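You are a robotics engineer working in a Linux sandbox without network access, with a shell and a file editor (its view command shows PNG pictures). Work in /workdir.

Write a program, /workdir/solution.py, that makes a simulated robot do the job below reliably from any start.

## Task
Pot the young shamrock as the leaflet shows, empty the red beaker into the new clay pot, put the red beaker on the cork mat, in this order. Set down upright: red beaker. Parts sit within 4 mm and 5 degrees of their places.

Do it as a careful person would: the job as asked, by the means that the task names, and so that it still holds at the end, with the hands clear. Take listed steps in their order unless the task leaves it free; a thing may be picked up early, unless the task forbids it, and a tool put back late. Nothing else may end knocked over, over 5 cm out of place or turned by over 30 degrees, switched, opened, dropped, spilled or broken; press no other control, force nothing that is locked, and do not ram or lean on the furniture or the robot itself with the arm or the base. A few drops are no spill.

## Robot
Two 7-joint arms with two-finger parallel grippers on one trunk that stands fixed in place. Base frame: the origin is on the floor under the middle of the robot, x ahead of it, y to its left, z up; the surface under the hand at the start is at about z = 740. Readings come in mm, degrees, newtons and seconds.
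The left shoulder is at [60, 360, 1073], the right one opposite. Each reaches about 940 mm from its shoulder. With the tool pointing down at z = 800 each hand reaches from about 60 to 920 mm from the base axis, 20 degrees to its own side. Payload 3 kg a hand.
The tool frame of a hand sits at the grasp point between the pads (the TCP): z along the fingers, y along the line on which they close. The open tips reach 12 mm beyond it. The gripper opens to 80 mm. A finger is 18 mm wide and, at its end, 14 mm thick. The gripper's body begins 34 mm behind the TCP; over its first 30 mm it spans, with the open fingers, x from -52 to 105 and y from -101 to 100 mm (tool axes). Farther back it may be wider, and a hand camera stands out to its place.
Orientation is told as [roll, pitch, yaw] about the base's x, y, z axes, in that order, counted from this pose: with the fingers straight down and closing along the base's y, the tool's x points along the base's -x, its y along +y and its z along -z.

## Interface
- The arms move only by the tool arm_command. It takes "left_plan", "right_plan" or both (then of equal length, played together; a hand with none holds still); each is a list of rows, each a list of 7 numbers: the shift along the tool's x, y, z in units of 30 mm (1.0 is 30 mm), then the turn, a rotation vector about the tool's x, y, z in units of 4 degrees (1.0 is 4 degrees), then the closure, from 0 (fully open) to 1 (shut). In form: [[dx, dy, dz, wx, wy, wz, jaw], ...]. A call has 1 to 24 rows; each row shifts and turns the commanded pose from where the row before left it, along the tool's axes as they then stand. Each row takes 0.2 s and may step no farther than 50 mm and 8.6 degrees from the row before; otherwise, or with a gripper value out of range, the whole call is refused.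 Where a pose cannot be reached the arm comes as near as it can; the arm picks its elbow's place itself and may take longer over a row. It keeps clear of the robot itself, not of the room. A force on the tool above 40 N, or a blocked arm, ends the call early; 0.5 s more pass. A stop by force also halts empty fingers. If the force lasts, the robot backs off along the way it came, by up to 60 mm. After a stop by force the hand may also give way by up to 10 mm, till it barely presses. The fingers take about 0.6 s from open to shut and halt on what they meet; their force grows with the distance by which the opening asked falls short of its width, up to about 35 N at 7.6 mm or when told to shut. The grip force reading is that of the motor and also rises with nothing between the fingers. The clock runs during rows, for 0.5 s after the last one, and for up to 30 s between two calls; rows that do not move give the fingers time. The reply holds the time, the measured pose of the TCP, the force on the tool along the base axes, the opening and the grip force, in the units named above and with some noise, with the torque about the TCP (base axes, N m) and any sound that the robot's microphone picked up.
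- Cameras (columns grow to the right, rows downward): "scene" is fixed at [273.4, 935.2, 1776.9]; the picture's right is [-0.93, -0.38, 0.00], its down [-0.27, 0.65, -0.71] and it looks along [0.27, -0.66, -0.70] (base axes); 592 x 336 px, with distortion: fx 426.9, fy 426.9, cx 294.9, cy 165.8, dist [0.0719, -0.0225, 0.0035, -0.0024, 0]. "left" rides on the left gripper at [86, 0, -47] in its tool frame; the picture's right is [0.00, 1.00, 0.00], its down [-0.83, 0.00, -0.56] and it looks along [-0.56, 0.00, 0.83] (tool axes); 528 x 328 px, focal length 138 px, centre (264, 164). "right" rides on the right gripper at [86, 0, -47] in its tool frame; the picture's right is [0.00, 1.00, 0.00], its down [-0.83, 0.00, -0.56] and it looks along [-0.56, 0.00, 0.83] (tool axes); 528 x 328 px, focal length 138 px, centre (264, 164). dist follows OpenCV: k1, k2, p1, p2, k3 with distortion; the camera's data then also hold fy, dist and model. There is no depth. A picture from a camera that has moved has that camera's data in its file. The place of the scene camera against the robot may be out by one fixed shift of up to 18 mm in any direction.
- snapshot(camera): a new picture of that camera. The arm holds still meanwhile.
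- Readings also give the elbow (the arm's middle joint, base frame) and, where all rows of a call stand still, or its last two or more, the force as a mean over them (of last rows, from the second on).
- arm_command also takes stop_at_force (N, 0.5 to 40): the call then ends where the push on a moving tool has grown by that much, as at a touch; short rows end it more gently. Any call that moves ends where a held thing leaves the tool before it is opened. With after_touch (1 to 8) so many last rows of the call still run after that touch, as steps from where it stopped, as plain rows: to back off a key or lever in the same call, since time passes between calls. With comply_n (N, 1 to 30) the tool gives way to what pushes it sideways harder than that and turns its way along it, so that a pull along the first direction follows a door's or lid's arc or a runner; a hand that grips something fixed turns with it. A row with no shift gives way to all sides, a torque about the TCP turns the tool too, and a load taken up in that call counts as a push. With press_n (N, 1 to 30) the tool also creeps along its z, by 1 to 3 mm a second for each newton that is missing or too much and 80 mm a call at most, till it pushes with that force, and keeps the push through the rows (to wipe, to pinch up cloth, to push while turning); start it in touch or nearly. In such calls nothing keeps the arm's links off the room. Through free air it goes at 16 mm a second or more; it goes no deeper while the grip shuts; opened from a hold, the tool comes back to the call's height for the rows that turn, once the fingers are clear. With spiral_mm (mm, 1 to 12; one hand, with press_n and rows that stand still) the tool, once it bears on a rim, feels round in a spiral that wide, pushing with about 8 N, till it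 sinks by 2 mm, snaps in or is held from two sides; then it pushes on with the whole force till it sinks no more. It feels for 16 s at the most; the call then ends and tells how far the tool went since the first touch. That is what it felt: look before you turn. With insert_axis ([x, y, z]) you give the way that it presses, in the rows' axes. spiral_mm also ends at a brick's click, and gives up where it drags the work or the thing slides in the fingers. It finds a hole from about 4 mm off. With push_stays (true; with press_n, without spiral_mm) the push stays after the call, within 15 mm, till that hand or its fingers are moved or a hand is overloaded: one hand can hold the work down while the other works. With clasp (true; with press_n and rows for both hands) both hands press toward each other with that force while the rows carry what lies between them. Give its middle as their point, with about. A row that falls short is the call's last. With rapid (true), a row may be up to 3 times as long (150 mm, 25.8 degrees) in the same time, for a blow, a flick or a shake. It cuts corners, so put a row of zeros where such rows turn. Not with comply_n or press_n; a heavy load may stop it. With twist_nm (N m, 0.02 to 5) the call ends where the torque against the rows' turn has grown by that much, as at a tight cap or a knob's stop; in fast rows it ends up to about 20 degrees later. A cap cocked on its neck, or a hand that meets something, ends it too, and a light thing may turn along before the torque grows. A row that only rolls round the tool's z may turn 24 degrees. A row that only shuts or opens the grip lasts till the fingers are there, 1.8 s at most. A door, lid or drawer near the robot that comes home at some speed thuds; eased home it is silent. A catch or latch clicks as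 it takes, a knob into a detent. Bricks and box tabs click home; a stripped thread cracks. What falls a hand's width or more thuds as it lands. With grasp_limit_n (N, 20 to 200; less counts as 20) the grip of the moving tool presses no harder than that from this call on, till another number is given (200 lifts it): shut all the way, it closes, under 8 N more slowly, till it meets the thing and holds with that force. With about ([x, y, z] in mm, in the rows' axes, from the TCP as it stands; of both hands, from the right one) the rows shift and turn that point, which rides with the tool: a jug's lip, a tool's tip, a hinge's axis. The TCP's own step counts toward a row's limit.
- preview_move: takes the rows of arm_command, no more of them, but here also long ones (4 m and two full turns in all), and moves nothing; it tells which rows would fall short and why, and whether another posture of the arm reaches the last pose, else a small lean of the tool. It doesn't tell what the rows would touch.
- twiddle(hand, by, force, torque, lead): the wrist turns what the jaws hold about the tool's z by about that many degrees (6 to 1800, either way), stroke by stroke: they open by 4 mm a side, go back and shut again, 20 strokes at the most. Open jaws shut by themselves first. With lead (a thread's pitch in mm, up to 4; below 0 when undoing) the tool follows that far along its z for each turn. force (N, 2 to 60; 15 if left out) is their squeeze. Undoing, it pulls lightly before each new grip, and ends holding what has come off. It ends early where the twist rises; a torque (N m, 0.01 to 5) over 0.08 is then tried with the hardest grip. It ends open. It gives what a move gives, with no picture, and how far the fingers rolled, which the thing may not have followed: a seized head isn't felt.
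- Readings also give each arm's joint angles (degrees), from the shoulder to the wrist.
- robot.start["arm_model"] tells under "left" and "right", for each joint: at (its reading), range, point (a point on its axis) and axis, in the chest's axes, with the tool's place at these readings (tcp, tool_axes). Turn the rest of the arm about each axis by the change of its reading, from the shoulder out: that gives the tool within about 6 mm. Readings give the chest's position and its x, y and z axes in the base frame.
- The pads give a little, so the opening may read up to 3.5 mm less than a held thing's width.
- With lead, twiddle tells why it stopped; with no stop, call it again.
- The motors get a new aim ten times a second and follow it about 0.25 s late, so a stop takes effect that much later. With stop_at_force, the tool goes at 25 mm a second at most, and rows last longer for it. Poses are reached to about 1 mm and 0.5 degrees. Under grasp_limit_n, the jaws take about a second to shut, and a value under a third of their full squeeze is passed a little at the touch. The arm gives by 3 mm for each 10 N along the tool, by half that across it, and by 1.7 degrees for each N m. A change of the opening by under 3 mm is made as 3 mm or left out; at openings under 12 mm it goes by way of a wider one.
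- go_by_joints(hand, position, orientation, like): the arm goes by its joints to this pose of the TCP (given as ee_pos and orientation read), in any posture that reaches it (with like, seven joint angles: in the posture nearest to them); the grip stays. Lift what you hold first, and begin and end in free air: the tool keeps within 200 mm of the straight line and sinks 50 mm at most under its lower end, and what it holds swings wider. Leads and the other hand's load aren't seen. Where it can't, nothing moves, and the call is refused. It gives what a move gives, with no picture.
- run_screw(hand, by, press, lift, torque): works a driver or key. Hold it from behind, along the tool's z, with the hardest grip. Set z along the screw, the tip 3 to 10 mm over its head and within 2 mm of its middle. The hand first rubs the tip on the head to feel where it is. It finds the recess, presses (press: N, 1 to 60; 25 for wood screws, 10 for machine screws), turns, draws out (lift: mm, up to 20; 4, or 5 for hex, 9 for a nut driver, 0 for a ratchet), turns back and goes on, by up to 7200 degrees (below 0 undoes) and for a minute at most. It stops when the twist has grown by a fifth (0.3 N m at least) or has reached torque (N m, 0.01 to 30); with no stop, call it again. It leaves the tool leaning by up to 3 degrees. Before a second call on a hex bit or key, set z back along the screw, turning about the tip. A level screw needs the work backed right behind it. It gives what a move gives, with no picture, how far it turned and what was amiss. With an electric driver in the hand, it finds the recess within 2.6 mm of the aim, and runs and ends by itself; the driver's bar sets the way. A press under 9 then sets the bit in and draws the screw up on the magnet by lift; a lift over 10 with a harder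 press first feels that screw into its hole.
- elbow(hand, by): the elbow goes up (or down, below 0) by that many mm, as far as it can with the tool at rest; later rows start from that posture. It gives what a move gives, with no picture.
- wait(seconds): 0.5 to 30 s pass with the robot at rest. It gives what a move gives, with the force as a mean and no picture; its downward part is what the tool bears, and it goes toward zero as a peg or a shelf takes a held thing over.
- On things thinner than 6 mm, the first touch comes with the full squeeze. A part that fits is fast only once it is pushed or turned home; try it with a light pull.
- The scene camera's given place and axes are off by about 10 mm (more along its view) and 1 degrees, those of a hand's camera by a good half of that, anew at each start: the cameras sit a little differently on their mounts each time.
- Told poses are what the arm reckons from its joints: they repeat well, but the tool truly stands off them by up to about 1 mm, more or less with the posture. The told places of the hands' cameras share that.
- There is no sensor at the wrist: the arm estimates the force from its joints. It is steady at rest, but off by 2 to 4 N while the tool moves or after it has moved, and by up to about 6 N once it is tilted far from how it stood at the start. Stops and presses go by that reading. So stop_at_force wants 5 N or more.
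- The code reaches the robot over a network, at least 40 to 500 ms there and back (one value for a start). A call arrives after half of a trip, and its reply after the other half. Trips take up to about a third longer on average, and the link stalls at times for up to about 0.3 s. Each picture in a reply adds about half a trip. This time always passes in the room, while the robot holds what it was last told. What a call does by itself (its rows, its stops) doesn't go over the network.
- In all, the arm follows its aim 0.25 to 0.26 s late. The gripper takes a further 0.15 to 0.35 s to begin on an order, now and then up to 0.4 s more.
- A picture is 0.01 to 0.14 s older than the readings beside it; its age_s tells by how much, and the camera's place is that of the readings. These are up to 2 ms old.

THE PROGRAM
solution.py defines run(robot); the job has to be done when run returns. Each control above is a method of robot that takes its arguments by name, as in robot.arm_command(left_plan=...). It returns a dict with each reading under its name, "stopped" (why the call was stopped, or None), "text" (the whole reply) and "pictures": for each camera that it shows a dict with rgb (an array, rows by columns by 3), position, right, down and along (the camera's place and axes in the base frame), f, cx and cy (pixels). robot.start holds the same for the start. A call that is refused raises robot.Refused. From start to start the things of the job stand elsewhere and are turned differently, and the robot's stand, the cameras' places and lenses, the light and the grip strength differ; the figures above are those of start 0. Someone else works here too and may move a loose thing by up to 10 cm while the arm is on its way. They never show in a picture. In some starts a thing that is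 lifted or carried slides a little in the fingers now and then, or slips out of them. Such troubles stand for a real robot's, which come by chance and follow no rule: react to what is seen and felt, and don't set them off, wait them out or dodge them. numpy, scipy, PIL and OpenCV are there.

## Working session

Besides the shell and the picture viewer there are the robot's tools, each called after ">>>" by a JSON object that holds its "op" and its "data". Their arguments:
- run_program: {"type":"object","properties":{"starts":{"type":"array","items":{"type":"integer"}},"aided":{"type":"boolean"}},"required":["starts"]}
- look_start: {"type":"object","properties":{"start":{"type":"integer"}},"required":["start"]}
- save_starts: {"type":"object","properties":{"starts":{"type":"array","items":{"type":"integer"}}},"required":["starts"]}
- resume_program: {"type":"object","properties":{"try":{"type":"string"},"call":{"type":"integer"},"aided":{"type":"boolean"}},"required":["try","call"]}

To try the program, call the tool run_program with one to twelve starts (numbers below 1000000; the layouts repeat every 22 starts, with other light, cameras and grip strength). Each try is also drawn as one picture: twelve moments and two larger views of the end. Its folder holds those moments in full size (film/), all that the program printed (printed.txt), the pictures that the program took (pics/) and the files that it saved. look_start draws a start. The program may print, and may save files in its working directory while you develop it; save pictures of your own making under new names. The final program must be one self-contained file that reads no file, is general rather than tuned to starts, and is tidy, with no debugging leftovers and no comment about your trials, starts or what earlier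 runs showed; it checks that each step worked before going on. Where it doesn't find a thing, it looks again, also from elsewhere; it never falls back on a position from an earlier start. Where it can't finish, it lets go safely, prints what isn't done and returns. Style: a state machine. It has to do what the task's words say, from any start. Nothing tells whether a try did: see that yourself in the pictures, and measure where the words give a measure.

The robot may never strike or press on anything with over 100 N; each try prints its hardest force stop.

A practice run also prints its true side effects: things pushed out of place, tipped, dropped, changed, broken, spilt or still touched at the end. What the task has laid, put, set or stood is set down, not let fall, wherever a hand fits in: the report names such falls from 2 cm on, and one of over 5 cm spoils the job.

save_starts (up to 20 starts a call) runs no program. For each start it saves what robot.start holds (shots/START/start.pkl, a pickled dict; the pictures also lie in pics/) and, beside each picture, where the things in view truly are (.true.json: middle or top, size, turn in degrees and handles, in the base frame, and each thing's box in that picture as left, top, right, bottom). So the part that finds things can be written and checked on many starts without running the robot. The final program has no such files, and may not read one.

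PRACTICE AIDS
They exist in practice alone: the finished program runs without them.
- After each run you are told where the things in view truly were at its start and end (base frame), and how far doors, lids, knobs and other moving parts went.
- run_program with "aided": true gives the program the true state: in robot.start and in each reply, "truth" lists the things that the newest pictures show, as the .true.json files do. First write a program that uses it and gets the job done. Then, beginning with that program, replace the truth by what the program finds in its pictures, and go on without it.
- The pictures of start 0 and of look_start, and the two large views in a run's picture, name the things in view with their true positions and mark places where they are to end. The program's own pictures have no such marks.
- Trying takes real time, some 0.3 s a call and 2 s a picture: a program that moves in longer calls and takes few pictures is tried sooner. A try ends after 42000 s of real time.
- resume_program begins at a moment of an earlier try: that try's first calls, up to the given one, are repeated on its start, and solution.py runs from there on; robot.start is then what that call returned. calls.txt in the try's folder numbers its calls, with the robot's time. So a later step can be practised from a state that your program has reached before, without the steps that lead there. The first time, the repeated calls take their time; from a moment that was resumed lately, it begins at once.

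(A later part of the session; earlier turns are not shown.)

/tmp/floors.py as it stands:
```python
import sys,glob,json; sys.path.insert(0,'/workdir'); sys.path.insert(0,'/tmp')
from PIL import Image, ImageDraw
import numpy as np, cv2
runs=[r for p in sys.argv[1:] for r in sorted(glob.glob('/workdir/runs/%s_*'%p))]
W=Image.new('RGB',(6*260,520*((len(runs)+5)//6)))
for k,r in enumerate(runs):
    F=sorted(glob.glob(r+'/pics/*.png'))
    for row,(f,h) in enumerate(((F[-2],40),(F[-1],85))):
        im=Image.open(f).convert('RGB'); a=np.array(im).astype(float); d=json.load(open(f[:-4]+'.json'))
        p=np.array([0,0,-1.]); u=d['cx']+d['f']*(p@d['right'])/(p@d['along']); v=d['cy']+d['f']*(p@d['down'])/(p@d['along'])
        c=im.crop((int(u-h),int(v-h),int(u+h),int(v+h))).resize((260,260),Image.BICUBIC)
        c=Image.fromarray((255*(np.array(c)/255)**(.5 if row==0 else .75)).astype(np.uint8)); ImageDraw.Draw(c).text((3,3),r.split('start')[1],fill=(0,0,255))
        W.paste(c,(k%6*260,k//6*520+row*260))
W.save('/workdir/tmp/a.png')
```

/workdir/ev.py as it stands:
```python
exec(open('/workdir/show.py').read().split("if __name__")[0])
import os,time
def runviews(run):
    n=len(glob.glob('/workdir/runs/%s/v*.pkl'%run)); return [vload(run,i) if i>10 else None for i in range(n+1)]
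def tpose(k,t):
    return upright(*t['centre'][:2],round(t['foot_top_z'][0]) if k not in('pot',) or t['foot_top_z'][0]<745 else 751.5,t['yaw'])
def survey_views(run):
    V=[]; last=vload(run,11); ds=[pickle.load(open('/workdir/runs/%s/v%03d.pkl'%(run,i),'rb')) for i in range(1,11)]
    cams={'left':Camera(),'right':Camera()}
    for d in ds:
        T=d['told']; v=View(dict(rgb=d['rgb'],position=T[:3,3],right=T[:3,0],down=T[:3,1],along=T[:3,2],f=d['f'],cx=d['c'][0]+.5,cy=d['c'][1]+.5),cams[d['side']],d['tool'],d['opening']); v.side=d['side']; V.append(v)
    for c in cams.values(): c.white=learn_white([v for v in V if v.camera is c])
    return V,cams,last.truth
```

>>> {"op": "run_program", "data": {"starts": [1058,1059,1060,1061,1062,1063], "aided": false}}

```text
start 1058: the program ran to its end; ended at 730 s after 313 calls; force stops 0; side effects: none; picture: runs/174_start1058/film.png
truly, at the start (base frame, mm): wooden pot stand middle [787.0, 32.0, 750.0], turned 7.0 degrees; yellow name label middle [623.0, -75.0, 769.0], turned -109.0 degrees; glazed saucer middle [629.0, 288.0, 753.0], turned 36.0 degrees; new clay pot middle [857.0, 389.0, 783.0], turned 113.0 degrees; drainage disc middle [569.0, 468.0, 746.0], turned 135.0 degrees; coir disc middle [691.0, 504.0, 747.0], turned -70.0 degrees; young shamrock middle [805.0, -151.0, 763.0], turned 12.0 degrees; red beaker middle [783.0, -391.0, 810.0], turned 35.0 degrees; cork mat top [647.0, -246.0, 745.0], turned -43.0 degrees; third young leaf tuft middle [780.0, -150.0, 838.0], turned to 0.0 degrees (shut -45.0, open 60.0); fourth young leaf tuft middle [794.0, -176.0, 836.0], turned to 0.0 degrees (shut -45.0, open 60.0); second young leaf tuft middle [799.0, -124.0, 834.0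], turned to 0.0 degrees (shut -45.0, open 60.0); fifth young leaf tuft middle [825.0, -170.0, 834.0], turned to 0.0 degrees (shut -45.0, open 60.0); first young leaf tuft middle [831.0, -138.0, 830.0], turned to 0.0 degrees (shut -45.0, open 60.0)
truly, at the end (base frame, mm): wooden pot stand middle [787.0, 32.0, 750.0], turned 7.0 degrees; yellow name label middle [798.0, -55.0, 769.0], turned 6.0 degrees; glazed saucer middle [786.0, 48.0, 759.0], turned 44.0 degrees; new clay pot middle [786.0, 47.0, 795.0], turned 106.0 degrees; coir disc middle [786.0, 48.0, 777.0], turned -103.0 degrees; young shamrock middle [785.0, 48.0, 807.0], turned 22.0 degrees; red beaker middle [648.0, -246.0, 816.0], turned 51.0 degrees; cork mat top [647.0, -246.0, 745.0], turned -43.0 degrees
truly, parts that move: third young leaf tuft turns from -45 (shut) to 60 (open) degrees: 0 at the start, 0 to 0.1 on the way, 0.1 at the end; fourth young leaf tuft turns from -45 (shut) to 60 (open) degrees: 0 at the start, -11.5 to 0 on the way, -0.6 at the end; second young leaf tuft turns from -45 (shut) to 60 (open) degrees: 0 at the start, -21.8 to 0 on the way, -0.6 at the end; fifth young leaf tuft turns from -45 (shut) to 60 (open) degrees: 0 at the start, 0 to 0 on the way, 0 at the end; first young leaf tuft turns from -45 (shut) to 60 (open) degrees: 0 at the start, 0 to 0 on the way, -0 at the end

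start 1059: the program ran to its end; ended at 811 s after 446 calls; force stops 0; side effects: none; picture: runs/174_start1059/film.png
truly, at the start (base frame, mm): wooden pot stand middle [741.0, 21.0, 750.0], turned -89.0 degrees; yellow name label middle [632.0, -127.0, 769.0], turned -100.0 degrees; glazed saucer middle [639.0, 272.0, 753.0], turned -81.0 degrees; new clay pot middle [852.0, 247.0, 783.0], turned -76.0 degrees; drainage disc middle [782.0, 441.0, 746.0], turned -102.0 degrees; coir disc middle [615.0, 434.0, 747.0], turned 7.0 degrees; young shamrock middle [670.0, -422.0, 763.0], turned 180.0 degrees; red beaker middle [753.0, -165.0, 810.0], turned 157.0 degrees; cork mat top [625.0, -265.0, 745.0], turned -118.0 degrees; fifth young leaf tuft middle [655.0, -399.0, 834.0], turned to 0.0 degrees (shut -45.0, open 60.0); first young leaf tuft middle [642.0, -430.0, 830.0], turned to 0.0 degrees (shut -45.0, open 60.0); fourth young leaf tuft middle [686.0, -400.0, 836.0], turned to 0.0 degrees (shut -45.0, open 60.0); third young leaf tuft middle [695.0, -429.0, 838.0], turned to 0.0 degrees (shut -45.0, open 60.0); second young leaf tuft middle [671.0, -450.0, 834.0], turned to 0.0 degrees (shut -45.0, open 60.0)
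truly, at the end (base frame, mm): wooden pot stand middle [741.0, 20.0, 750.0], turned -89.0 degrees; yellow name label middle [654.0, 18.0, 769.0], turned -89.0 degrees; glazed saucer middle [756.0, 21.0, 759.0], turned -124.0 degrees; new clay pot middle [757.0, 20.0, 795.0], turned -84.0 degrees; young shamrock middle [757.0, 21.0, 807.0], turned 122.0 degrees; red beaker middle [625.0, -265.0, 816.0], turned -2.0 degrees; cork mat top [623.0, -265.0, 745.0], turned -118.0 degrees
truly, parts that move: fifth young leaf tuft turns from -45 (shut) to 60 (open) degrees: 0 at the start, 0 to 0 on the way, 0 at the end; first young leaf tuft turns from -45 (shut) to 60 (open) degrees: 0 at the start, 0 to 0.1 on the way, 0 at the end; fourth young leaf tuft turns from -45 (shut) to 60 (open) degrees: 0 at the start, -11.7 to 0 on the way, -0.6 at the end; third young leaf tuft turns from -45 (shut) to 60 (open) degrees: 0 at the start, 0 to 0.1 on the way, 0.1 at the end; second young leaf tuft turns from -45 (shut) to 60 (open) degrees: 0 at the start, -21.9 to 0 on the way, -0.6 at the end

start 1060: the program ran to its end; ended at 538 s after 288 calls; force stops 0; side effects: none; picture: runs/174_start1060/film.png
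truly, at the start (base frame, mm): wooden pot stand middle [677.0, 42.0, 750.0], turned -63.0 degrees; yellow name label middle [623.0, -138.0, 769.0], turned -99.0 degrees; glazed saucer middle [651.0, 270.0, 753.0], turned -168.0 degrees; new clay pot middle [854.0, 396.0, 783.0], turned 87.0 degrees; drainage disc middle [583.0, 439.0, 746.0], turned -116.0 degrees; coir disc middle [717.0, 411.0, 747.0], turned 50.0 degrees; young shamrock middle [745.0, -314.0, 763.0], turned 125.0 degrees; red beaker middle [787.0, -162.0, 810.0], turned 85.0 degrees; cork mat top [589.0, -290.0, 745.0], turned -87.0 degrees; first young leaf tuft middle [722.0, -296.0, 830.0], turned to 0.0 degrees (shut -45.0, open 60.0); second young leaf tuft middle [723.0, -330.0, 834.0], turned to 0.0 degrees (shut -45.0, open 60.0); fifth young leaf tuft middle [754.0, -288.0, 834.0], turned to 0.0 degrees (shut -45.0, open 60.0); third young leaf tuft middle [754.0, -338.0, 838.0], turned to 0.0 degrees (shut -45.0, open 60.0); fourth young leaf tuft middle [772.0, -314.0, 836.0], turned to 0.0 degrees (shut -45.0, open 60.0); little label block middle [623.0, -138.0, 750.0], turned -99.0 degrees; cork mat middle [589.0, -290.0, 743.0], turned -87.0 degrees
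truly, at the end (base frame, mm): wooden pot stand middle [677.0, 42.0, 750.0], turned -63.0 degrees; yellow name label middle [600.0, 2.0, 769.0], turned -63.0 degrees; glazed saucer middle [691.0, 48.0, 759.0], turned 159.0 degrees; new clay pot middle [692.0, 50.0, 795.0], turned 38.0 degrees; young shamrock middle [688.0, 50.0, 807.0], turned 153.0 degrees; red beaker middle [591.0, -292.0, 816.0], turned -31.0 degrees; cork mat top [589.0, -290.0, 745.0], turned -87.0 degrees
truly, parts that move: first young leaf tuft turns from -45 (shut) to 60 (open) degrees: 0 at the start, -1.8 to 0 on the way, -0.6 at the end; second young leaf tuft turns from -45 (shut) to 60 (open) degrees: 0 at the start, -18 to 0 on the way, -0.5 at the end; fifth young leaf tuft turns from -45 (shut) to 60 (open) degrees: 0 at the start, -28.7 to 0 on the way, -0.5 at the end; third young leaf tuft turns from -45 (shut) to 60 (open) degrees: 0 at the start, 0 to 0 on the way, 0 at the end; fourth young leaf tuft turns from -45 (shut) to 60 (open) degrees: 0 at the start, 0 to 0 on the way, -0 at the end
shamrock: seems to be off its place after the pour

start 1061: the program ran to its end; ended at 1044 s after 494 calls; force stops 0; side effects: none; picture: runs/174_start1061/film.png
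truly, at the start (base frame, mm): wooden pot stand middle [825.0, -74.0, 750.0], turned -103.0 degrees; yellow name label middle [619.0, -177.0, 769.0], turned -100.0 degrees; glazed saucer middle [604.0, 239.0, 753.0], turned -179.0 degrees; new clay pot middle [765.0, 288.0, 783.0], turned 89.0 degrees; drainage disc middle [590.0, 386.0, 746.0], turned -158.0 degrees; coir disc middle [742.0, 449.0, 747.0], turned -146.0 degrees; young shamrock middle [622.0, -1.0, 763.0], turned 142.0 degrees; red beaker middle [863.0, -316.0, 810.0], turned 91.0 degrees; cork mat top [653.0, -369.0, 745.0], turned -50.0 degrees; fifth young leaf tuft middle [624.0, 27.0, 834.0], turned to 0.0 degrees (shut -45.0, open 60.0); first young leaf tuft middle [595.0, 11.0, 830.0], turned to 0.0 degrees (shut -45.0, open 60.0); little label block middle [619.0, -177.0, 750.0], turned -100.0 degrees; fourth young leaf tuft middle [648.0, 7.0, 836.0], turned to 0.0 degrees (shut -45.0, open 60.0); second young leaf tuft middle [605.0, -23.0, 834.0], turned to 0.0 degrees (shut -45.0, open 60.0); cork mat middle [653.0, -369.0, 743.0], turned -50.0 degrees; third young leaf tuft middle [637.0, -21.0, 838.0], turned to 0.0 degrees (shut -45.0, open 60.0)
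truly, at the end (base frame, mm): wooden pot stand middle [800.0, -88.0, 750.0], turned -102.0 degrees; yellow name label middle [714.0, -70.0, 769.0], turned -103.0 degrees; glazed saucer middle [815.0, -92.0, 759.0], turned 137.0 degrees; new clay pot middle [816.0, -92.0, 795.0], turned 59.0 degrees; young shamrock middle [815.0, -92.0, 807.0], turned 127.0 degrees; red beaker middle [654.0, -369.0, 816.0], turned 52.0 degrees; cork mat top [653.0, -369.0, 745.0], turned -50.0 degrees
truly, parts that move: fifth young leaf tuft turns from -45 (shut) to 60 (open) degrees: 0 at the start, -28.3 to 0 on the way, -0.6 at the end; first young leaf tuft turns from -45 (shut) to 60 (open) degrees: 0 at the start, -1.6 to 0 on the way, -0.7 at the end; fourth young leaf tuft turns from -45 (shut) to 60 (open) degrees: 0 at the start, 0 to 0 on the way, -0 at the end; second young leaf tuft turns from -45 (shut) to 60 (open) degrees: 0 at the start, -17.9 to 0 on the way, -0.6 at the end; third young leaf tuft turns from -45 (shut) to 60 (open) degrees: 0 at the start, 0 to 0 on the way, -0 at the end

start 1062: the program ran to its end; ended at 750 s after 427 calls; force stops 0; side effects: none; picture: runs/174_start1062/film.png
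truly, at the start (base frame, mm): wooden pot stand middle [777.0, -128.0, 750.0], turned 170.0 degrees; yellow name label middle [590.0, -256.0, 769.0], turned -67.0 degrees; glazed saucer middle [579.0, 125.0, 753.0], turned 49.0 degrees; new clay pot middle [823.0, 127.0, 783.0], turned -66.0 degrees; drainage disc middle [587.0, -81.0, 746.0], turned -30.0 degrees; coir disc middle [802.0, 365.0, 747.0], turned -135.0 degrees; young shamrock middle [851.0, -303.0, 763.0], turned -164.0 degrees; red beaker middle [774.0, -474.0, 810.0], turned 117.0 degrees; cork mat top [608.0, -421.0, 745.0], turned -1.0 degrees
truly, at the end (base frame, mm): wooden pot stand middle [776.0, -70.0, 750.0], turned 170.0 degrees; yellow name label middle [790.0, 16.0, 769.0], turned 171.0 degrees; glazed saucer middle [773.0, -86.0, 759.0], turned 40.0 degrees; new clay pot middle [774.0, -85.0, 795.0], turned -73.0 degrees; young shamrock middle [773.0, -86.0, 807.0], turned -133.0 degrees; red beaker middle [608.0, -422.0, 816.0], turned 140.0 degrees; cork mat top [608.0, -421.0, 745.0], turned -1.0 degrees; cork mat middle [608.0, -421.0, 743.0], turned -1.0 degrees
truly, parts that move: fifth young leaf tuft turns from -45 (shut) to 60 (open) degrees: 0 at the start, -32.5 to 0 on the way, -0.5 at the end; fourth young leaf tuft turns from -45 (shut) to 60 (open) degrees: 0 at the start, 0 to 0.3 on the way, 0.1 at the end; first young leaf tuft turns from -45 (shut) to 60 (open) degrees: 0 at the start, -3.7 to 0 on the way, -0.5 at the end; third young leaf tuft turns from -45 (shut) to 60 (open) degrees: 0 at the start, 0 to 0.1 on the way, 0.1 at the end; second young leaf tuft turns from -45 (shut) to 60 (open) degrees: 0 at the start, -17.9 to 0 on the way, -0.6 at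 the end

start 1063: the program ran to its end; ended at 783 s after 356 calls; force stops 0; side effects: none; picture: runs/174_start1063/film.png
truly, at the start (base frame, mm): wooden pot stand middle [790.0, 17.0, 750.0], turned -84.0 degrees; yellow name label middle [616.0, -98.0, 769.0], turned -112.0 degrees; glazed saucer middle [758.0, 406.0, 753.0], turned 171.0 degrees; new clay pot middle [734.0, 223.0, 783.0], turned -177.0 degrees; drainage disc middle [604.0, 92.0, 746.0], turned 88.0 degrees; coir disc middle [615.0, 495.0, 747.0], turned -107.0 degrees; young shamrock middle [840.0, -154.0, 763.0], turned 45.0 degrees; red beaker middle [663.0, -397.0, 810.0], turned 152.0 degrees; cork mat top [588.0, -211.0, 745.0], turned 91.0 degrees; cork mat middle [588.0, -211.0, 743.0], turned 91.0 degrees; little label block middle [616.0, -98.0, 750.0], turned -112.0 degrees; third young leaf tuft middle [818.0, -166.0, 838.0], turned to 0.0 degrees (shut -45.0, open 60.0)
truly, at the end (base frame, mm): wooden pot stand middle [764.0, 32.0, 750.0], turned -84.0 degrees; yellow name label middle [677.0, 22.0, 769.0], turned -84.0 degrees; glazed saucer middle [780.0, 32.0, 759.0], turned 160.0 degrees; new clay pot middle [780.0, 33.0, 795.0], turned 166.0 degrees; young shamrock middle [780.0, 33.0, 807.0], turned 63.0 degrees; red beaker middle [588.0, -213.0, 816.0], turned 164.0 degrees; cork mat top [588.0, -211.0, 745.0], turned 91.0 degrees
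truly, parts that move: third young leaf tuft turns from -45 (shut) to 60 (open) degrees: 0 at the start, 0 to 0.8 on the way, 0.2 at the end; second young leaf tuft turns from -45 (shut) to 60 (open) degrees: 0 at the start, -21.5 to 0 on the way, -0.6 at the end; first young leaf tuft turns from -45 (shut) to 60 (open) degrees: 0 at the start, -1.8 to 0 on the way, -0.5 at the end; fifth young leaf tuft turns from -45 (shut) to 60 (open) degrees: 0 at the start, -31.3 to 0.7 on the way, -0.5 at the end; fourth young leaf tuft turns from -45 (shut) to 60 (open) degrees: 0 at the start, -14.8 to 0 on the way, -0.3 at the end
```

```bash
cd /workdir; cat /tmp/ev.py; python3 /tmp/ev.py <<E
1058 787 32 7 798 -55 6 786 48 786 47 785 48 648 -246 647 -246 786 48
1059 741 20 -89 654 18 -89 756 21 757 20 757 21 625 -265 623 -265
1060 677 42 -63 600 2 -63 691 48 692 50 688 50 591 -292 589 -290
1061 800 -88 -102 714 -70 -103 815 -92 816 -92 815 -92 654 -369 653 -369
1062 776 -70 170 790 16 171 773 -86 774 -85 773 -86 608 -422 608 -421
1063 764 32 -84 677 22 -84 780 32 780 33 780 33 588 -213 588 -211
E
for d in runs/174_*; do echo $d; cat $d/printed.txt; done; python3 /tmp/floors.py 174
```

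```text
import sys,numpy as np
# per line: start sx sy yaw | label x y yaw | saucer | pot | plant | beaker | mat [| disc]
for l in sys.stdin:
    v=[float(x) for x in l.replace('|',' ').split()]
    if not v: continue
    s=np.array(v[1:3]); a=np.radians(v[3]); y=np.array([-np.sin(a),np.cos(a)]); seat=s+16*y; P=np.reshape(v[7:],(-1,2))
    d=lambda p,q:'%.1f'%np.linalg.norm(np.subtract(p,q))
    print(int(v[0]),'label',d(v[4:6],s-87.5*y),'%+d'%(v[6]-v[3]),'saucer',d(P[0],seat),'pot',d(P[1],seat),'plant',d(P[2],seat),'(to pot',d(P[2],P[1])+')','beaker',d(P[3],P[4]),*['disc '+d(p,seat) for p in P[5:]])
1058 label 0.4 -1 saucer 1.0 pot 1.3 plant 0.1 (to pot 1.4) beaker 1.0 disc 1.0
1059 label 0.7 +0 saucer 1.2 pot 0.3 plant 0.7 (to pot 1.0) beaker 2.0
1060 label 1.0 +0 saucer 1.3 pot 1.0 plant 3.3 (to pot 4.0) beaker 2.8
1061 label 0.5 -1 saucer 0.9 pot 0.8 plant 0.9 (to pot 1.0) beaker 1.0
1062 label 1.2 +1 saucer 0.3 pot 1.1 plant 0.3 (to pot 1.4) beaker 1.0
1063 label 0.9 +0 saucer 1.7 pot 0.7 plant 0.7 (to pot 0.0) beaker 2.0
runs/174_start1058
runs/174_start1059
runs/174_start1060
shamrock: seems to be off its place after the pour
runs/174_start1061
runs/174_start1062
runs/174_start1063
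```

```bash
cd /workdir; cat /tmp/floors.py; ls runs/174_start1060 | head; ls runs/174_start1060/pics | wc -l; tail -80 runs/174_start1060/calls.txt | cut -c1-150
```

```text
import sys,glob,json; sys.path.insert(0,'/workdir'); sys.path.insert(0,'/tmp')
from PIL import Image, ImageDraw
import numpy as np, cv2
runs=[r for p in sys.argv[1:] for r in sorted(glob.glob('/workdir/runs/%s_*'%p))]
W=Image.new('RGB',(6*260,520*((len(runs)+5)//6)))
for k,r in enumerate(runs):
    F=sorted(glob.glob(r+'/pics/*.png'))
    for row,(f,h) in enumerate(((F[-2],40),(F[-1],85))):
        im=Image.open(f).convert('RGB'); a=np.array(im).astype(float); d=json.load(open(f[:-4]+'.json'))
        p=np.array([0,0,-1.]); u=d['cx']+d['f']*(p@d['right'])/(p@d['along']); v=d['cy']+d['f']*(p@d['down'])/(p@d['along'])
        c=im.crop((int(u-h),int(v-h),int(u+h),int(v+h))).resize((260,260),Image.BICUBIC)
        c=Image.fromarray((255*(np.array(c)/255)**(.5 if row==0 else .75)).astype(np.uint8)); ImageDraw.Draw(c).text((3,3),r.split('start')[1],fill=(0,0,255))
        W.paste(c,(k%6*260,k//6*520+row*260))
W.save('/workdir/tmp/a.png')
calls.txt
film
film.png
pics
printed.txt
solution.py
204
209 379.1 s snapshot
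210 382.1 s arm_command
211 382.2 s snapshot
212 385.3 s arm_command
213 385.4 s snapshot
214 388.4 s arm_command
215 388.6 s snapshot
216 391.6 s arm_command
217 391.7 s snapshot
218 394.8 s arm_command
219 394.9 s snapshot
220 396.6 s wait
221 401.0 s arm_command
222 405.4 s arm_command
223 405.4 s snapshot
224 415.0 s arm_command
225 420.2 s arm_command
226 425.4 s arm_command
227 425.5 s snapshot
228 430.7 s arm_command
229 435.9 s arm_command
230 436.1 s snapshot
231 439.9 s arm_command
232 440.0 s snapshot
233 443.1 s arm_command
234 443.2 s snapshot
235 446.2 s arm_command
236 446.3 s snapshot
237 449.4 s arm_command
238 449.5 s snapshot
239 452.6 s arm_command
240 452.6 s snapshot
241 455.7 s arm_command
242 455.8 s snapshot
243 458.9 s arm_command
244 459.0 s snapshot
245 462.0 s arm_command
246 462.1 s snapshot
247 465.2 s arm_command
248 465.2 s snapshot
249 468.3 s arm_command
250 468.4 s snapshot
251 471.5 s arm_command
252 471.5 s snapshot
253 474.6 s arm_command
254 474.7 s snapshot
255 477.8 s arm_command
256 477.9 s snapshot
257 480.9 s arm_command
258 481.1 s snapshot
259 484.3 s arm_command
260 484.4 s snapshot
261 487.4 s arm_command
262 487.5 s snapshot
263 490.6 s arm_command
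264 490.7 s snapshot
265 492.3 s wait
266 497.5 s arm_command
267 502.7 s arm_command
268 507.9 s arm_command
269 508.1 s snapshot
270 512.0 s arm_command
271 512.1 s snapshot
272 513.2 s arm_command
273 515.3 s arm_command
274 516.5 s arm_command
275 517.7 s arm_command
276 518.7 s arm_command
277 519.7 s arm_command
278 520.9 s arm_command
279 522.9 s arm_command
280 525.9 s arm_command
281 528.2 s go_by_joints
282 529.2 s arm_command
283 530.8 s arm_command
284 530.9 s snapshot
285 533.9 s arm_command
286 534.0 s snapshot
287 535.5 s arm_command
288 538.3 s go_by_joints
```

View /workdir/runs/174_start1060/film.png

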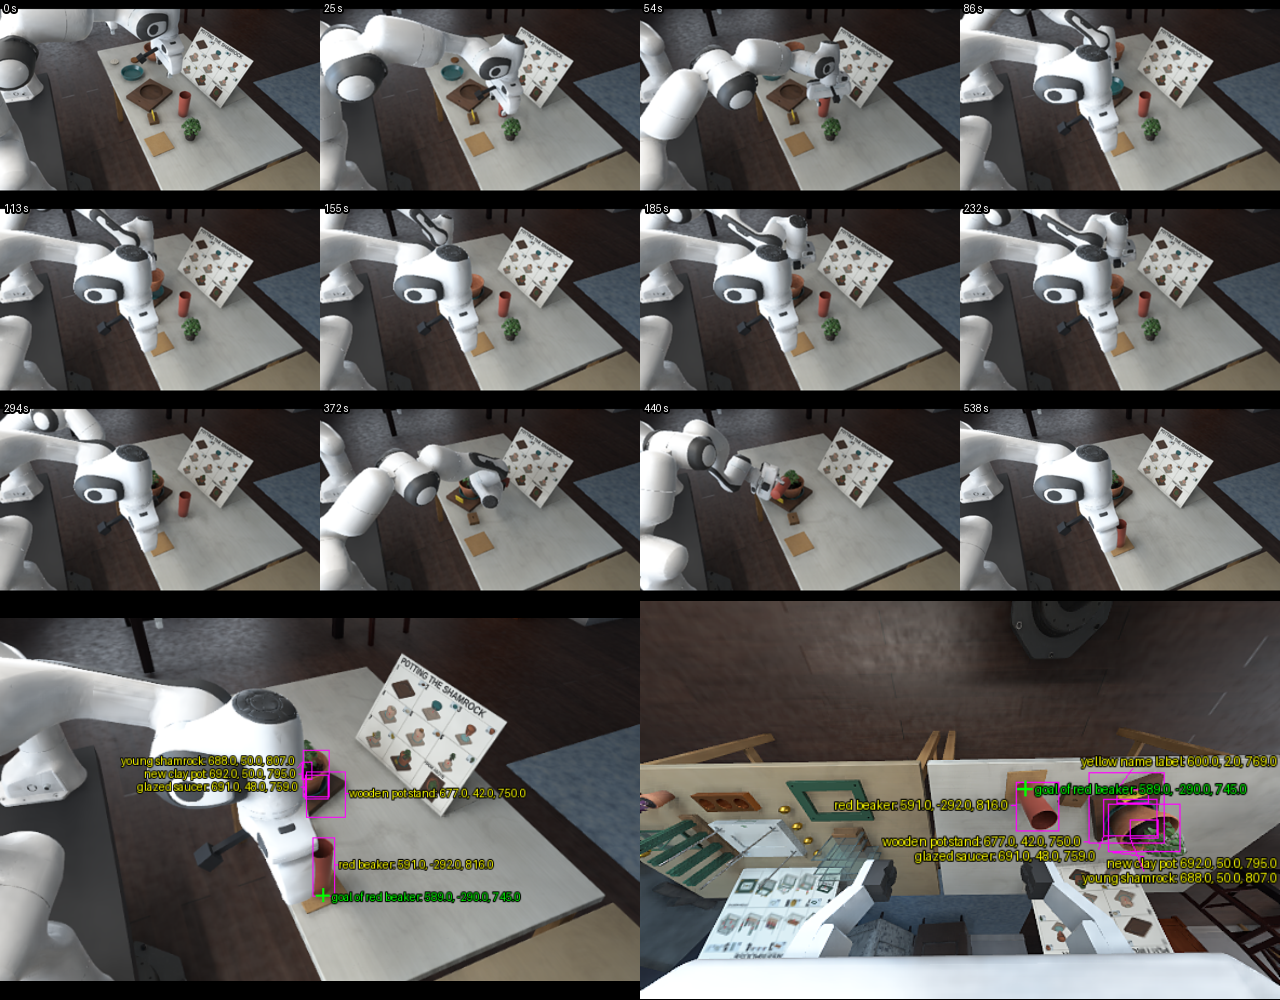

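```bash
cd /workdir; cat src/40_planner.py
```

```text
# ------------------------------------------------------------------------------------------------------- grips

# A way to take a thing: the tool's pose in the thing's frame, and how much it is disliked.
Grip = namedtuple("Grip", "tool cost")

# How a thing is handled: its grips, the jaws' opening before the grip, on the thing and by stages after it, the
# squeeze, how far above its seat it may be let go where the hand fits no deeper, and its play in the tool's axes.
# The beaker may cling to one pad, so the jaws close in on it again to nudge it off.
Handling = namedtuple("Handling", "grips gap widths release squeeze drop play")

# The hand does not reach the pot's floor. A disc that falls flat may skid far aside, so it is let go tipped.
TIPPED = 9.0

# How far things move along their x while they are let go: away from a hand at the rim, or toward a low edge.
DRIFTS = {"saucer": -0.7, "pot": -0.5, "drainage disc": -0.3, "coir disc": 1.7}


def wall_grips(point, azimuth, lean, depth, sways=(0,)):
    """One finger on each side of a wall that faces an azimuth; the fingers lean inward and may sway along it."""
    return [Grip(backed(frame(point, leaning(azimuth + 180, lean) @ turning(UP * side) @ turning((0, sway, 0))),
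                        abs(sway) / 7 - depth), abs(sway) / 20) for side in (90, -90) for sway in sways]


def disc_grips(height):
    """The more the hand leans in the pot, the farther the disc has to fall; the last leans only serve to fetch it."""
    return [Grip(backed(frame(UP * (height - 4 + max(0, lean - 12) / 7), leaning(0, TIPPED + lean, camera_up)), 10),
                 abs(lean) / 5) for lean in (0, 7, -7, 14, -14, 19, 25, 31) for camera_up in (False, True)]


def tuft_grip(azimuth, radius, aside, height, skew, lean, cost):
    """A pinch on one tuft of leaves: the root ball is too soft to be gripped."""
    place = radius * heading(azimuth) + aside * heading(azimuth + 90) + UP * height
    return Grip(frame(place, leaning(azimuth + 180 + skew, lean)), cost)


HANDLING = {
    "stand": Handling([grip for azimuth, radius in ((0, 77.7), (90, 77.7), (180, 77.7), (270, 93.6)) for grip in
                       wall_grips(RECESS + radius * heading(azimuth) + UP * 21, azimuth, 0, 0, (0, 20, -20))],
                      68, (17, 56), (66,), 200, 0, (6, 1, 4, 3, 6, 2)),
    "saucer": Handling(wall_grips((68.7, 0, 26.4), 0, 27, 2), 22, (2.5, 9), (18,), 200, 20, (6, 0.7, 4, 5, 8, 2)),
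    "pot": Handling(wall_grips((67.5, 0, 86), 0, 7, 5), 34, (4.5, 12), (24,), 200, 0, (6, 1, 4, 8, 8, 2)),
    "drainage disc": Handling(disc_grips(12), 78, (51, 58), (57, 62), 20, 36, (3, 1, 3, 0, 0, 0)),
    "coir disc": Handling(disc_grips(13), 78, (51, 58), (57, 62), 20, 24, (3, 1, 3, 0, 0, 0)),
    "shamrock": Handling([tuft_grip(17, 13, -1.5, 104, -11, 22, 0), tuft_grip(17, 13, -1.5, 104, -11, 29, 0.3),
                          tuft_grip(165, 12, 2, 110, -4, 23, 2), tuft_grip(165, 12, 2, 110, -4, 29, 2.3),
                          tuft_grip(235, 13.5, 0, 105, -13, 13, 6), tuft_grip(306, 14, -6, 107, -13, 15, 10),
                          tuft_grip(306, 14, -6, 107, -13, 24, 12), tuft_grip(91, 8, 0, 109, -18, 15, 16)],
                         80, (28, 41), (44, 80), 20, 0, (4, 4, 1, 3, 3, 0)),
    "label": Handling([Grip(frame(UP * height, leaning(90, lean)), cost)
                       for lean, height, cost in ((20, 38, 0), (28, 38, 1), (35, 38, 2), (13, 42, 1.5), (7, 47, 3),
                                                  (19, 48, 3), (28, 48, 3), (-19, 48, 3), (-28, 48, 3))],
                      72, (52, 57), (68,), 200, 0, (3, 0.5, 3, 0.5, 6, 1)),
    "beaker": Handling([Grip(backed(frame(UP * 70, leaning(0, 89.5, True)), 2), 0)],
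                       80, (49, 58), (80, 62, 80, 62, 80), 200, 0, (6, 0.5, 2, 1, 8, 1)),
}
DISCS = ("drainage disc", "coir disc")
ROUND = ("saucer", "pot", *DISCS, "beaker")

# A toppled shamrock is taken by its uppermost leaves, only to be stood up again. Its x axis is then taken to be
# level, and the jaws squeeze it some way toward its foot.
RIGHTING = HANDLING["shamrock"]._replace(widths=(22, 76), grips=[
    Grip(upright(yaw=roll) @ frame((0, -19, 81), leaning(84, lean, camera_up)), abs(lean - 40) / 12 + abs(roll) / 8)
    for roll in (0, 30, -30) for lean in range(30, 121, 15) for camera_up in (False, True)])
SQUEEZED = 15.0
LYING = frame((0, -60, 23), turning((-77, 0, 0)))

# The pour: at each tilt of the beaker, how far its lip is from the pot's axis and above the pot's foot, and where it
# is in its sweep along the rim. Soil heaps up steeply, so the lip goes to and fro while most of it flows; the last
# crumbs lock together and only slide off a very steep wall.
POUR = np.array([(0, 104, 250, 1), (30, 94, 226, 1), (60, 76, 168, 1), (80, 64, 122, 1), (100, 62, 95, 1),
                 (115, 63.5, 101, 1), (117.5, 64.5, 102, 0), (120, 65, 104, 1), (122.5, 65.5, 106, 0),
                 (125, 66.5, 109, 1), (127.5, 67.5, 112, 0), (140, 72, 125, 0), (152, 72, 141, 0)])
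LEAD_IN = (0, 0.5, 1, 1.5, 2, 3)
LEG = 6
STAGES = np.transpose([np.interp([*LEAD_IN, *4 + np.arange(8 * LEG + 1) / LEG], range(len(POUR)), column)
                       for column in POUR.T])
LIP = np.array([29.0, 0.0, 140.0])

# One heap would reach the rim, so the soil goes to two places. The stages at which the lip is midway in its sweep,
# and at which half of the soil is out.
MIDWAY, HALF = len(LEAD_IN) + 3 * LEG // 2, len(LEAD_IN) + 3 * LEG

# The ways to pour: where the lip ends, seen from the shamrock, on which side the hand is, and how wide the sweep is.
# The best come first: a narrow sweep makes a high heap, and the last crumbs glance off leaves that reach far out.
POURS = sorted(product(range(0, 360, 10), (90, -90, 60, -60), (65, 48, 30)),
               key=lambda pour: FOLIAGE[pour[0] // 10] - pour[2] / 2)

# The tilts of the pot while discs are shaken out of it, and how far its foot is from where they come to lie.
DUMP = ((0, 0), (25, 50), (50, 90), (75, 120), (85, 130), (100, 160), (100, 210))


def toppled(name, world):
    return name == "shamrock" and world[name][2, 2] < 0.9999


def handling_of(name, world):
    return RIGHTING if toppled(name, world) else HANDLING[name]


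def spins(pose, step=15):
    return np.array([pose @ upright(yaw=yaw) for yaw in range(0, 360, step)])


def aspects(name, pose):
    """The poses that a thing may be said to have: a round one has many."""
    return spins(pose, 6 if name in DISCS else 15) if name in ROUND else pose[None]


def placings(name, pose):
    """The goals of setting a thing down. A goal is a sequence of the thing's poses."""
    return (spins(pose) if name in ROUND + ("shamrock",) else pose[None])[:, None]


def seatings(name, pose):
    """The goals of bringing a thing to its seat."""
    tip = frame((-DRIFTS.get(name, 0.0), 0, 0), turning((0, TIPPED * (name in DISCS), 0)))
    return placings(name, pose) @ tip


def nudgings(name, disc, seat):
    """The goals of pushing a disc in the pot to its seat with the label's stem, which gets deeper than a finger."""
    goals = []
    for skew, lean, face in product((0, 15, -15, 30, -30), (28, 24, 32), (0, 180)):
        line = upright(*place_of(disc), bearing(place_of(seat - disc)) - 90 + skew)
        way = place_of(inverse(line) @ seat)[1]
        # The stem's face meets the disc's upper edge 5 mm above the stem's end.
        touch = frame((0, -SHAPES[name].radius, SHAPES[name].height), turning((-lean, 0, 0))) @ frame((0, -2, -5))
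        goals.append([line @ shifted(touch, (0, y, 0)) @ upright(yaw=face) for y in (-1.0, way)])
    return np.array(goals)


def pourings(world, earlier=None):
    """The goals of pouring, well away from an earlier one."""
    def stage(side, sweep, tilt, radius, height, share):
        # The beaker is skewed so that the hand stays off the leaves, and rolled so that the hand need not go so far.
        sense = np.sign(side)
        lip = upright(yaw=sense * sweep * share) @ upright(-radius, 0, height, -9 * sense)
        roll = side + (85 * sense - side) * share * sweep / 100
        return lip @ frame(axes=turning((0, tilt, 0))) @ upright(*-LIP, roll)

    swings = {kind: np.array([stage(*kind, *row) for row in STAGES]) for kind in {pour[1:] for pour in POURS}}
    middle = place_of(world["pot"]) + place_of(world["shamrock"] - world["pot"]) * (0.5, 0.5, 0)
    goals = np.array([upright(*middle, yaw_of(world["shamrock"]) + end + 180) @ swings[side, sweep]
                      for end, side, sweep in POURS])
    if earlier is None:
        return goals
    return goals[np.linalg.norm(apply((goals - earlier)[:, MIDWAY], LIP[None])[:, 0], axis=1) > 72]


# ---------------------------------------------------------------------------------------------------- planning

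STANDOFF = 45.0

Transfer = namedtuple("Transfer", "cost arm name start grip joints goals")
Delivery = namedtuple("Delivery", "path goal")


def densified(poses, step=25.0, turn=10.0):
    dense = [poses[0]]
    for first, second in zip(poses, poses[1:]):
        count = int(max(np.divide(apart(first, second), (step, turn)))) + 1
        dense += [blend(first, second, share / count) for share in range(1, count + 1)]
    return np.array(dense)


def aloft(tool):
    """A tool pose, raised until the hand passes over everything on the table."""
    return shifted(tool, UP * max(0.0, TABLE + 350 - 100 * tool[2, 2] ** 2 - tool[2, 3]))


def assess(arm, tools, riders, world, margin):
    """The cost of each sequence of tool poses, infinite if it is out of reach or too tight, and its first posture."""
    count, length = tools.shape[:2]
    costs, joints, gaps = np.full(count, np.inf), np.zeros((count, 7)), np.zeros(count)
    near = np.linalg.norm(place_of(backed(tools, HAND)) - arm.chain.shoulder, axis=-1).max(axis=1) < REACH
    gaps[near] = [world.clearance(sequence, riders).min() for sequence in tools[near]]
    free = gaps >= margin * arm.caution
    if free.any():
        postures, strain = arm.chain.solve(tools[free].reshape(-1, 4, 4), arm.caution)
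        strain[arm.chain.clearance(postures, world) < 6 * arm.caution] = np.inf
        costs[free] = strain.reshape(-1, length).max(axis=1) + 20 / (gaps[free] + 5)
        joints[free] = postures[::length]
    return costs, joints


def passable(arm, joints, tools, world):
    """The last posture on a way through tool poses; None if the arm cannot follow it or would touch something."""
    postures, strain = arm.chain.trace(joints, densified(tools), arm.caution)
    free = np.isfinite(strain) and arm.chain.clearance(postures, world).min() > 5 * arm.caution - 1
    return postures[-1] if free else None


def assess_picks(arm, name, starts, grip, world):
    tools = starts @ grip
    before = backed(tools, STANDOFF)
    keys = np.stack([tools, before, shifted(before, UP * 60), np.array([aloft(tool) for tool in before])], axis=1)
    return assess(arm, keys, gripper_points(HANDLING[name].gap), world.without(name), 2.0)


def assess_goals(arm, name, goals, grip, world):
    """The cost and first posture of each goal, and the goals raised to where the hand fits.

    Goals of several poses come in the order of their merit.
    """
    handling, world = HANDLING[name], world.without(name)
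    riders = gripper_points(handling.release[-1])
    if goals.shape[1] > 1:
        riders = np.vstack([gripper_points(handling.widths[1]), apply(inverse(grip), SHAPES[name].skin)])
        costs, joints = assess(arm, goals[:, ::3] @ grip, riders, world.without(*DISCS), 1.0)
        for k in np.flatnonzero(np.isfinite(costs)):
            costs[k] += np.inf if passable(arm, joints[k], goals[k] @ grip, world) is None else 0.0
        return costs + np.linspace(0, 15, len(goals)), joints, goals
    goals, tight = goals.copy(), np.ones(len(goals), bool)
    # A thing that has slid upward in the jaws may have to drop that much farther.
    slide = max(0.0, min(each.tool[2, 3] for each in handling.grips) - grip[2, 3])
    for _ in range(int(handling.drop + slide) // 2):
        tools = goals[tight, 0] @ grip
        tight[tight] = (world.clearance(tools, riders, 3.0) < 1.5) | (backed(tools, HAND)[:, 2, 3] < TABLE + WRIST)
        if not tight.any():
            break
        goals[tight, 0, 2, 3] += 2
    tools = goals[:, 0] @ grip
    return (*assess(arm, np.stack([tools, backed(tools, STANDOFF)], axis=1), riders, world, 1.5), goals)


def carry_path(name, start, end, turn, nod, grip, world):
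    """Poses of a thing from start to end: it turns about the vertical, nods on the way and passes low over others."""
    turned = frame(place_of(start), turning(UP * turn) @ start[:3, :3])
    turns = abs(turn) / 10, nod / 4, apart(turned, end)[1] / 20
    count = int(max(np.linalg.norm(place_of(end - start)[:2]) / 25, *turns)) + 2
    shares = np.linspace(0, 1, count)[:, None]
    track = np.array([blend(turned, end, share) for share in shares])
    nods = np.minimum(1.0, 2 * np.sin(np.pi * shares)) * (0, nod, 0)
    track[:, :3, :3] = turning((shares - 1) * turn * UP) @ track[:, :3, :3] @ turning(nods)
    riders = np.vstack([SHAPES[name].skin, apply(grip, gripper_points(HANDLING[name].widths[1]))])
    track[1:-1, 2, 3] = min(start[2, 3], end[2, 3])
    tight = np.ones(count, bool)
    while tight.any():
        tight[tight] = world.clearance(track[tight], riders) < 22
        track[tight, 2, 3] += 8
    heights = maximum_filter1d(track[:, 2, 3], 5)
    track[:, 2, 3] = np.minimum(np.maximum.accumulate(heights), np.maximum.accumulate(heights[::-1])[::-1])
    return track


def deliver(arm, joints, name, start, goal, grip, world):
    """The way on which an arm takes a held thing from its pose to just above a goal; None if there is none."""
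    world = world.without(name)
    turn = wrapped(yaw_of(goal[0]) - yaw_of(start))
    turns = [turn, turn - 360 * np.sign(turn)][:1 + (abs(turn) > 90)]
    # A level hand gets from pointing left to pointing right only by nodding, which the deep beaker allows.
    for nod, turn in product((0, 60) if name == "beaker" else (0,), turns):
        path = carry_path(name, start, goal[0], turn, nod, grip, world)
        if passable(arm, joints, np.concatenate([[start], path, goal]) @ grip, world) is not None:
            return Delivery(path, goal)
    return None


def posture_change(first, second):
    return np.abs(first - second) @ (0.3, 0.3, 1.0, 0.3, 1.5, 0.5, 0.5)


def plan_delivery(arm, name, start, goals, world):
    """The best way to one of the goals for the thing that an arm holds."""
    grip = inverse(start) @ arm.pose
    costs, joints, goals = assess_goals(arm, name, goals, grip, world)
    costs += posture_change(joints, arm.joints) + np.linalg.norm(place_of(goals[:, 0] - start), axis=1) / 100
    ways = (deliver(arm, arm.joints, name, start, goals[k], grip, world)
            for k in np.argsort(costs)[:40] if np.isfinite(costs[k]))
    return next(filter(None, ways), None)


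def plan_transfer(arms, name, goals, world):
    """The best arm and grip to take a thing to one of the goals; None if there is none."""
    starts, options = aspects(name, world[name]), []
    for arm, grip in product(arms, handling_of(name, world).grips):
        pick_costs, picks = assess_picks(arm, name, starts, grip.tool, world)
        if np.isfinite(pick_costs).any():
            goal_costs, places, raised_goals = assess_goals(arm, name, goals, grip.tool, world)
            costs = grip.cost + pick_costs[:, None] + goal_costs + posture_change(picks[:, None], places)
            options += [(Transfer(costs[i, j], arm, name, starts[i], grip.tool, picks[i], goals), raised_goals[j])
                        for i, j in zip(*np.nonzero(np.isfinite(costs)))]
    for transfer, goal in sorted(options, key=lambda option: option[0].cost)[:50]:
        arm, tool = transfer.arm, transfer.start @ transfer.grip
        before = backed(tool, STANDOFF)
        if (passable(arm, transfer.joints, [tool, before, aloft(before)], world.without(name)) is not None
                and deliver(arm, transfer.joints, name, transfer.start, goal, transfer.grip, world)):
            return transfer
    return None


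def free_spots(name, world, ground):
    """Places on the known ground where a thing can be put aside, and the room round it there."""
    spots = raised(grid_of(TABLE_REGION, 20.0), TABLE).reshape(-1, 3)
    spots = spots[[cv2.pointPolygonTest(ground, tuple(spot[:2]), True) > 0.7 * SHAPES[name].radius for spot in spots]]
    room = np.min([world.without(name).distance(spots + UP * z, 180.0, table=False) for z in (3, 80)], axis=0)
    room -= SHAPES[name].radius
    return spots[room > 14], room[room > 14]


def spread_spots(arms, name, world, ground, central):
    """A few free spots, well apart: the roomy and near ones first, and if asked those that both arms reach."""
    spots, room = free_spots(name, world, ground)
    reaches = [np.linalg.norm((spots - arm.chain.shoulder)[:, :2], axis=1) for arm in arms]
    reach = np.max(reaches, axis=0) if central else np.min(reaches, axis=0) + 30
    # The shamrock only hangs by its leaves, so its way is kept short.
    ways = np.linalg.norm(spots - place_of(world[name]), axis=1) / (60 if name == "shamrock" else 300)
    costs = np.maximum(reach, 730) / 30 + 100 / room + ways
    for _ in range(8):
        if np.isfinite(costs).any():
            spot = spots[costs.argmin()]
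            costs[np.linalg.norm(spots - spot, axis=1) < 55] = np.inf
            yield spot


def free_placings(arms, name, world, ground):
    """The goals of setting a thing down on any of a few free spots."""
    spots = spread_spots(arms, name, world, ground, False)
    return np.reshape([spins(frame(spot)) for spot in spots], (-1, 1, 4, 4))


def pickable(arms, name, world):
    return any(np.isfinite(assess_picks(arm, name, aspects(name, world[name]), grip.tool, world)[0]).any()
               for arm, grip in product(arms, handling_of(name, world).grips))


def plan_detour(arms, name, goals, world, ground, other, limit):
    """Put the thing itself, or another one that is in its way, aside, so that the transfer costs less than a limit."""
    if not pickable(arms, other, world):
        return None
    for spot in spread_spots(arms, other, world, ground, other == name):
        options = []
        for yaw in range(0, 360, 60) if other == name == "shamrock" else [0]:
            aside = upright(*spot, yaw)
            second = plan_transfer(arms, name, goals, world.moved(other, aside))
            if second and second.cost < limit:
                any_turn = other in ROUND or other != name
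                options.append((second.cost, placings(other, aside) if any_turn else aside[None, None]))
        for _, asides in sorted(options, key=lambda option: option[0]):
            first = plan_transfer(arms, other, asides, world)
            if first:
                return first
    return None


def plan_clearing(arms, name, goals, world, ground, loose):
    """Where no single detour helps, put the loose thing that is nearest to the thing or its goal farther away."""
    def nearness(place):
        return min(np.linalg.norm((place - place_of(pose))[:2]) for pose in (world[name], goals[0, -1]))

    for other in sorted(set(loose) - {name}, key=lambda other: nearness(place_of(world[other]))):
        for spot in spread_spots(arms, other, world, ground, False):
            if nearness(spot) > max(220.0, nearness(place_of(world[other])) + 50):
                transfer = plan_transfer(arms, other, placings(other, frame(spot)), world)
                if transfer:
                    return transfer
    return None


def plan_step(arms, name, goals, world, ground, loose):
    """The next transfer toward taking a thing to a goal; it may put a loose thing, or this one, aside first."""
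    direct = plan_transfer(arms, name, goals, world)
    if direct and direct.cost < 15:
        return direct
    limit = direct.cost - 6 if direct else np.inf
    for other in loose:
        freed = other != name and plan_transfer(arms, name, goals, world.without(other))
        detour = freed and freed.cost < limit and plan_detour(arms, name, goals, world, ground, other, limit)
        if detour:
            return detour
    transfer = name in loose and plan_detour(arms, name, goals, world, ground, name, limit) or direct
    hopeful = not transfer and (name in loose or plan_transfer(arms, name, goals, world.without(*loose)))
    return plan_clearing(arms, name, goals, world, ground, loose) if hopeful else transfer


def plan_righting(arms, world, ground, loose):
    """The next transfer toward standing a toppled shamrock up; it may first be laid where a good grip gets at it."""
    standing = free_placings(arms, "shamrock", world, ground)
    lying = standing @ LYING
    handy = np.any([np.isfinite(assess_picks(arm, "shamrock", lying[:, 0], grip.tool, world)[0])
                    for arm, grip in product(arms, RIGHTING.grips) if grip.cost < 2], axis=0)
    return (plan_step(arms, "shamrock", standing, world, ground, loose)
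            or plan_step(arms, "shamrock", lying[handy], world, ground, loose))


def assembled(world, stand):
    return World({**world, "stand": stand, **{name: stand @ seat for name, seat in SEATS.items()}})


def workable(arms, world, stand):
    """Whether, with the stand in this pose, a disc can be nudged any way, the label put in and the soil poured."""
    def easy(name, goals, world):
        transfer = plan_transfer(arms, name, goals, world)
        return transfer and transfer.cost < 16

    done = assembled(world, stand).without("beaker").moved("label", world["label"])
    disc, grip = done["drainage disc"], HANDLING["beaker"].grips[0].tool
    return (easy("label", (stand @ SEATS["label"])[None, None], done)
            and all(easy("label", nudgings("drainage disc", shifted(disc, 4 * heading(azimuth)), disc),
                         done.without("shamrock")) for azimuth in range(0, 360, 90))
            and any(np.isfinite(assess_goals(arm, "beaker", pourings(done), grip, assembled(done, stand))[0]).any()
                    for arm in arms))


def plan_stand(arms, world, ground):
    """The smallest move of the stand that makes it workable; None if there is none."""
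    def effort(stand):
        distance, turn = apart(stand, world["stand"])
        reach = min(np.linalg.norm(place_of(stand) - arm.chain.shoulder) for arm in arms)
        return distance / 44 + turn / 26 + 3 * (distance > 45 or turn > 27) + reach / 200

    stands = [shifted(world["stand"], distance * heading(azimuth)) @ upright(yaw=turn)
              for distance in (0, 30, 44, 70, 100, 140) for azimuth in range(0, 360 if distance else 1, 30)
              for turn in (0, 13, -13, 26, -26, 50, -50, 90, -90, 135, -135, 180)]
    skin = SHAPES["stand"].skin
    for stand in sorted(stands, key=effort) if pickable(arms, "stand", world) else ():
        if (min(cv2.pointPolygonTest(ground, tuple(p[:2]), True) for p in apply(stand, skin[::7])) > -15
                and world.without("stand").clearance(stand[None], skin, table=False)[0] > 10
                and workable(arms, world, stand)):
            transfer = plan_transfer(arms, "stand", stand[None, None], world)
            if transfer:
                return transfer
    return None


def plan_dump(arms, world, ground):
    """The transfer that lays the pot over on a free spot, with the hand on top, and draws it from under the discs."""
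    def stage(tilt, shift):
        axes = turning((0, -tilt, 0))
        return frame((shift, 0, 8 - (SHAPES["pot"].skin @ axes[2]).min()), axes)

    swing = np.array([stage(*row) for row in DUMP])
    goals = [pose @ swing for spot in spread_spots(arms, "pot", world, ground, False) for pose in spins(frame(spot))]
    return goals and plan_transfer(arms, "pot", np.array(goals), world)


def plan_pose(arm, tools, opening, world):
    """The easiest of some poses for an empty hand, and its posture; None if none will do."""
    costs, joints = assess(arm, tools[:, None], gripper_points(opening), world, 12.0)
    best = np.argmin(costs + posture_change(joints, arm.joints))
    return (tools[best], joints[best]) if np.isfinite(costs[best]) else None


def plan_peek(arm, name, start, target, side, world):
    """The way to a pose from which the camera of a loaded hand sees the target past one side of the load."""
    grip = inverse(start) @ arm.pose
    goals = []
    for axes in (spins(start) @ grip)[:, :3, :3]:
        eye = target - 380 * unit(axes @ (GAZE + (0, 0.9 * side, 0)) - 0.3 * UP)
        goals.append([frame(eye - axes @ LENS, axes) @ inverse(grip)])
    return plan_delivery(arm, name, start, np.array(goals), world)
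```

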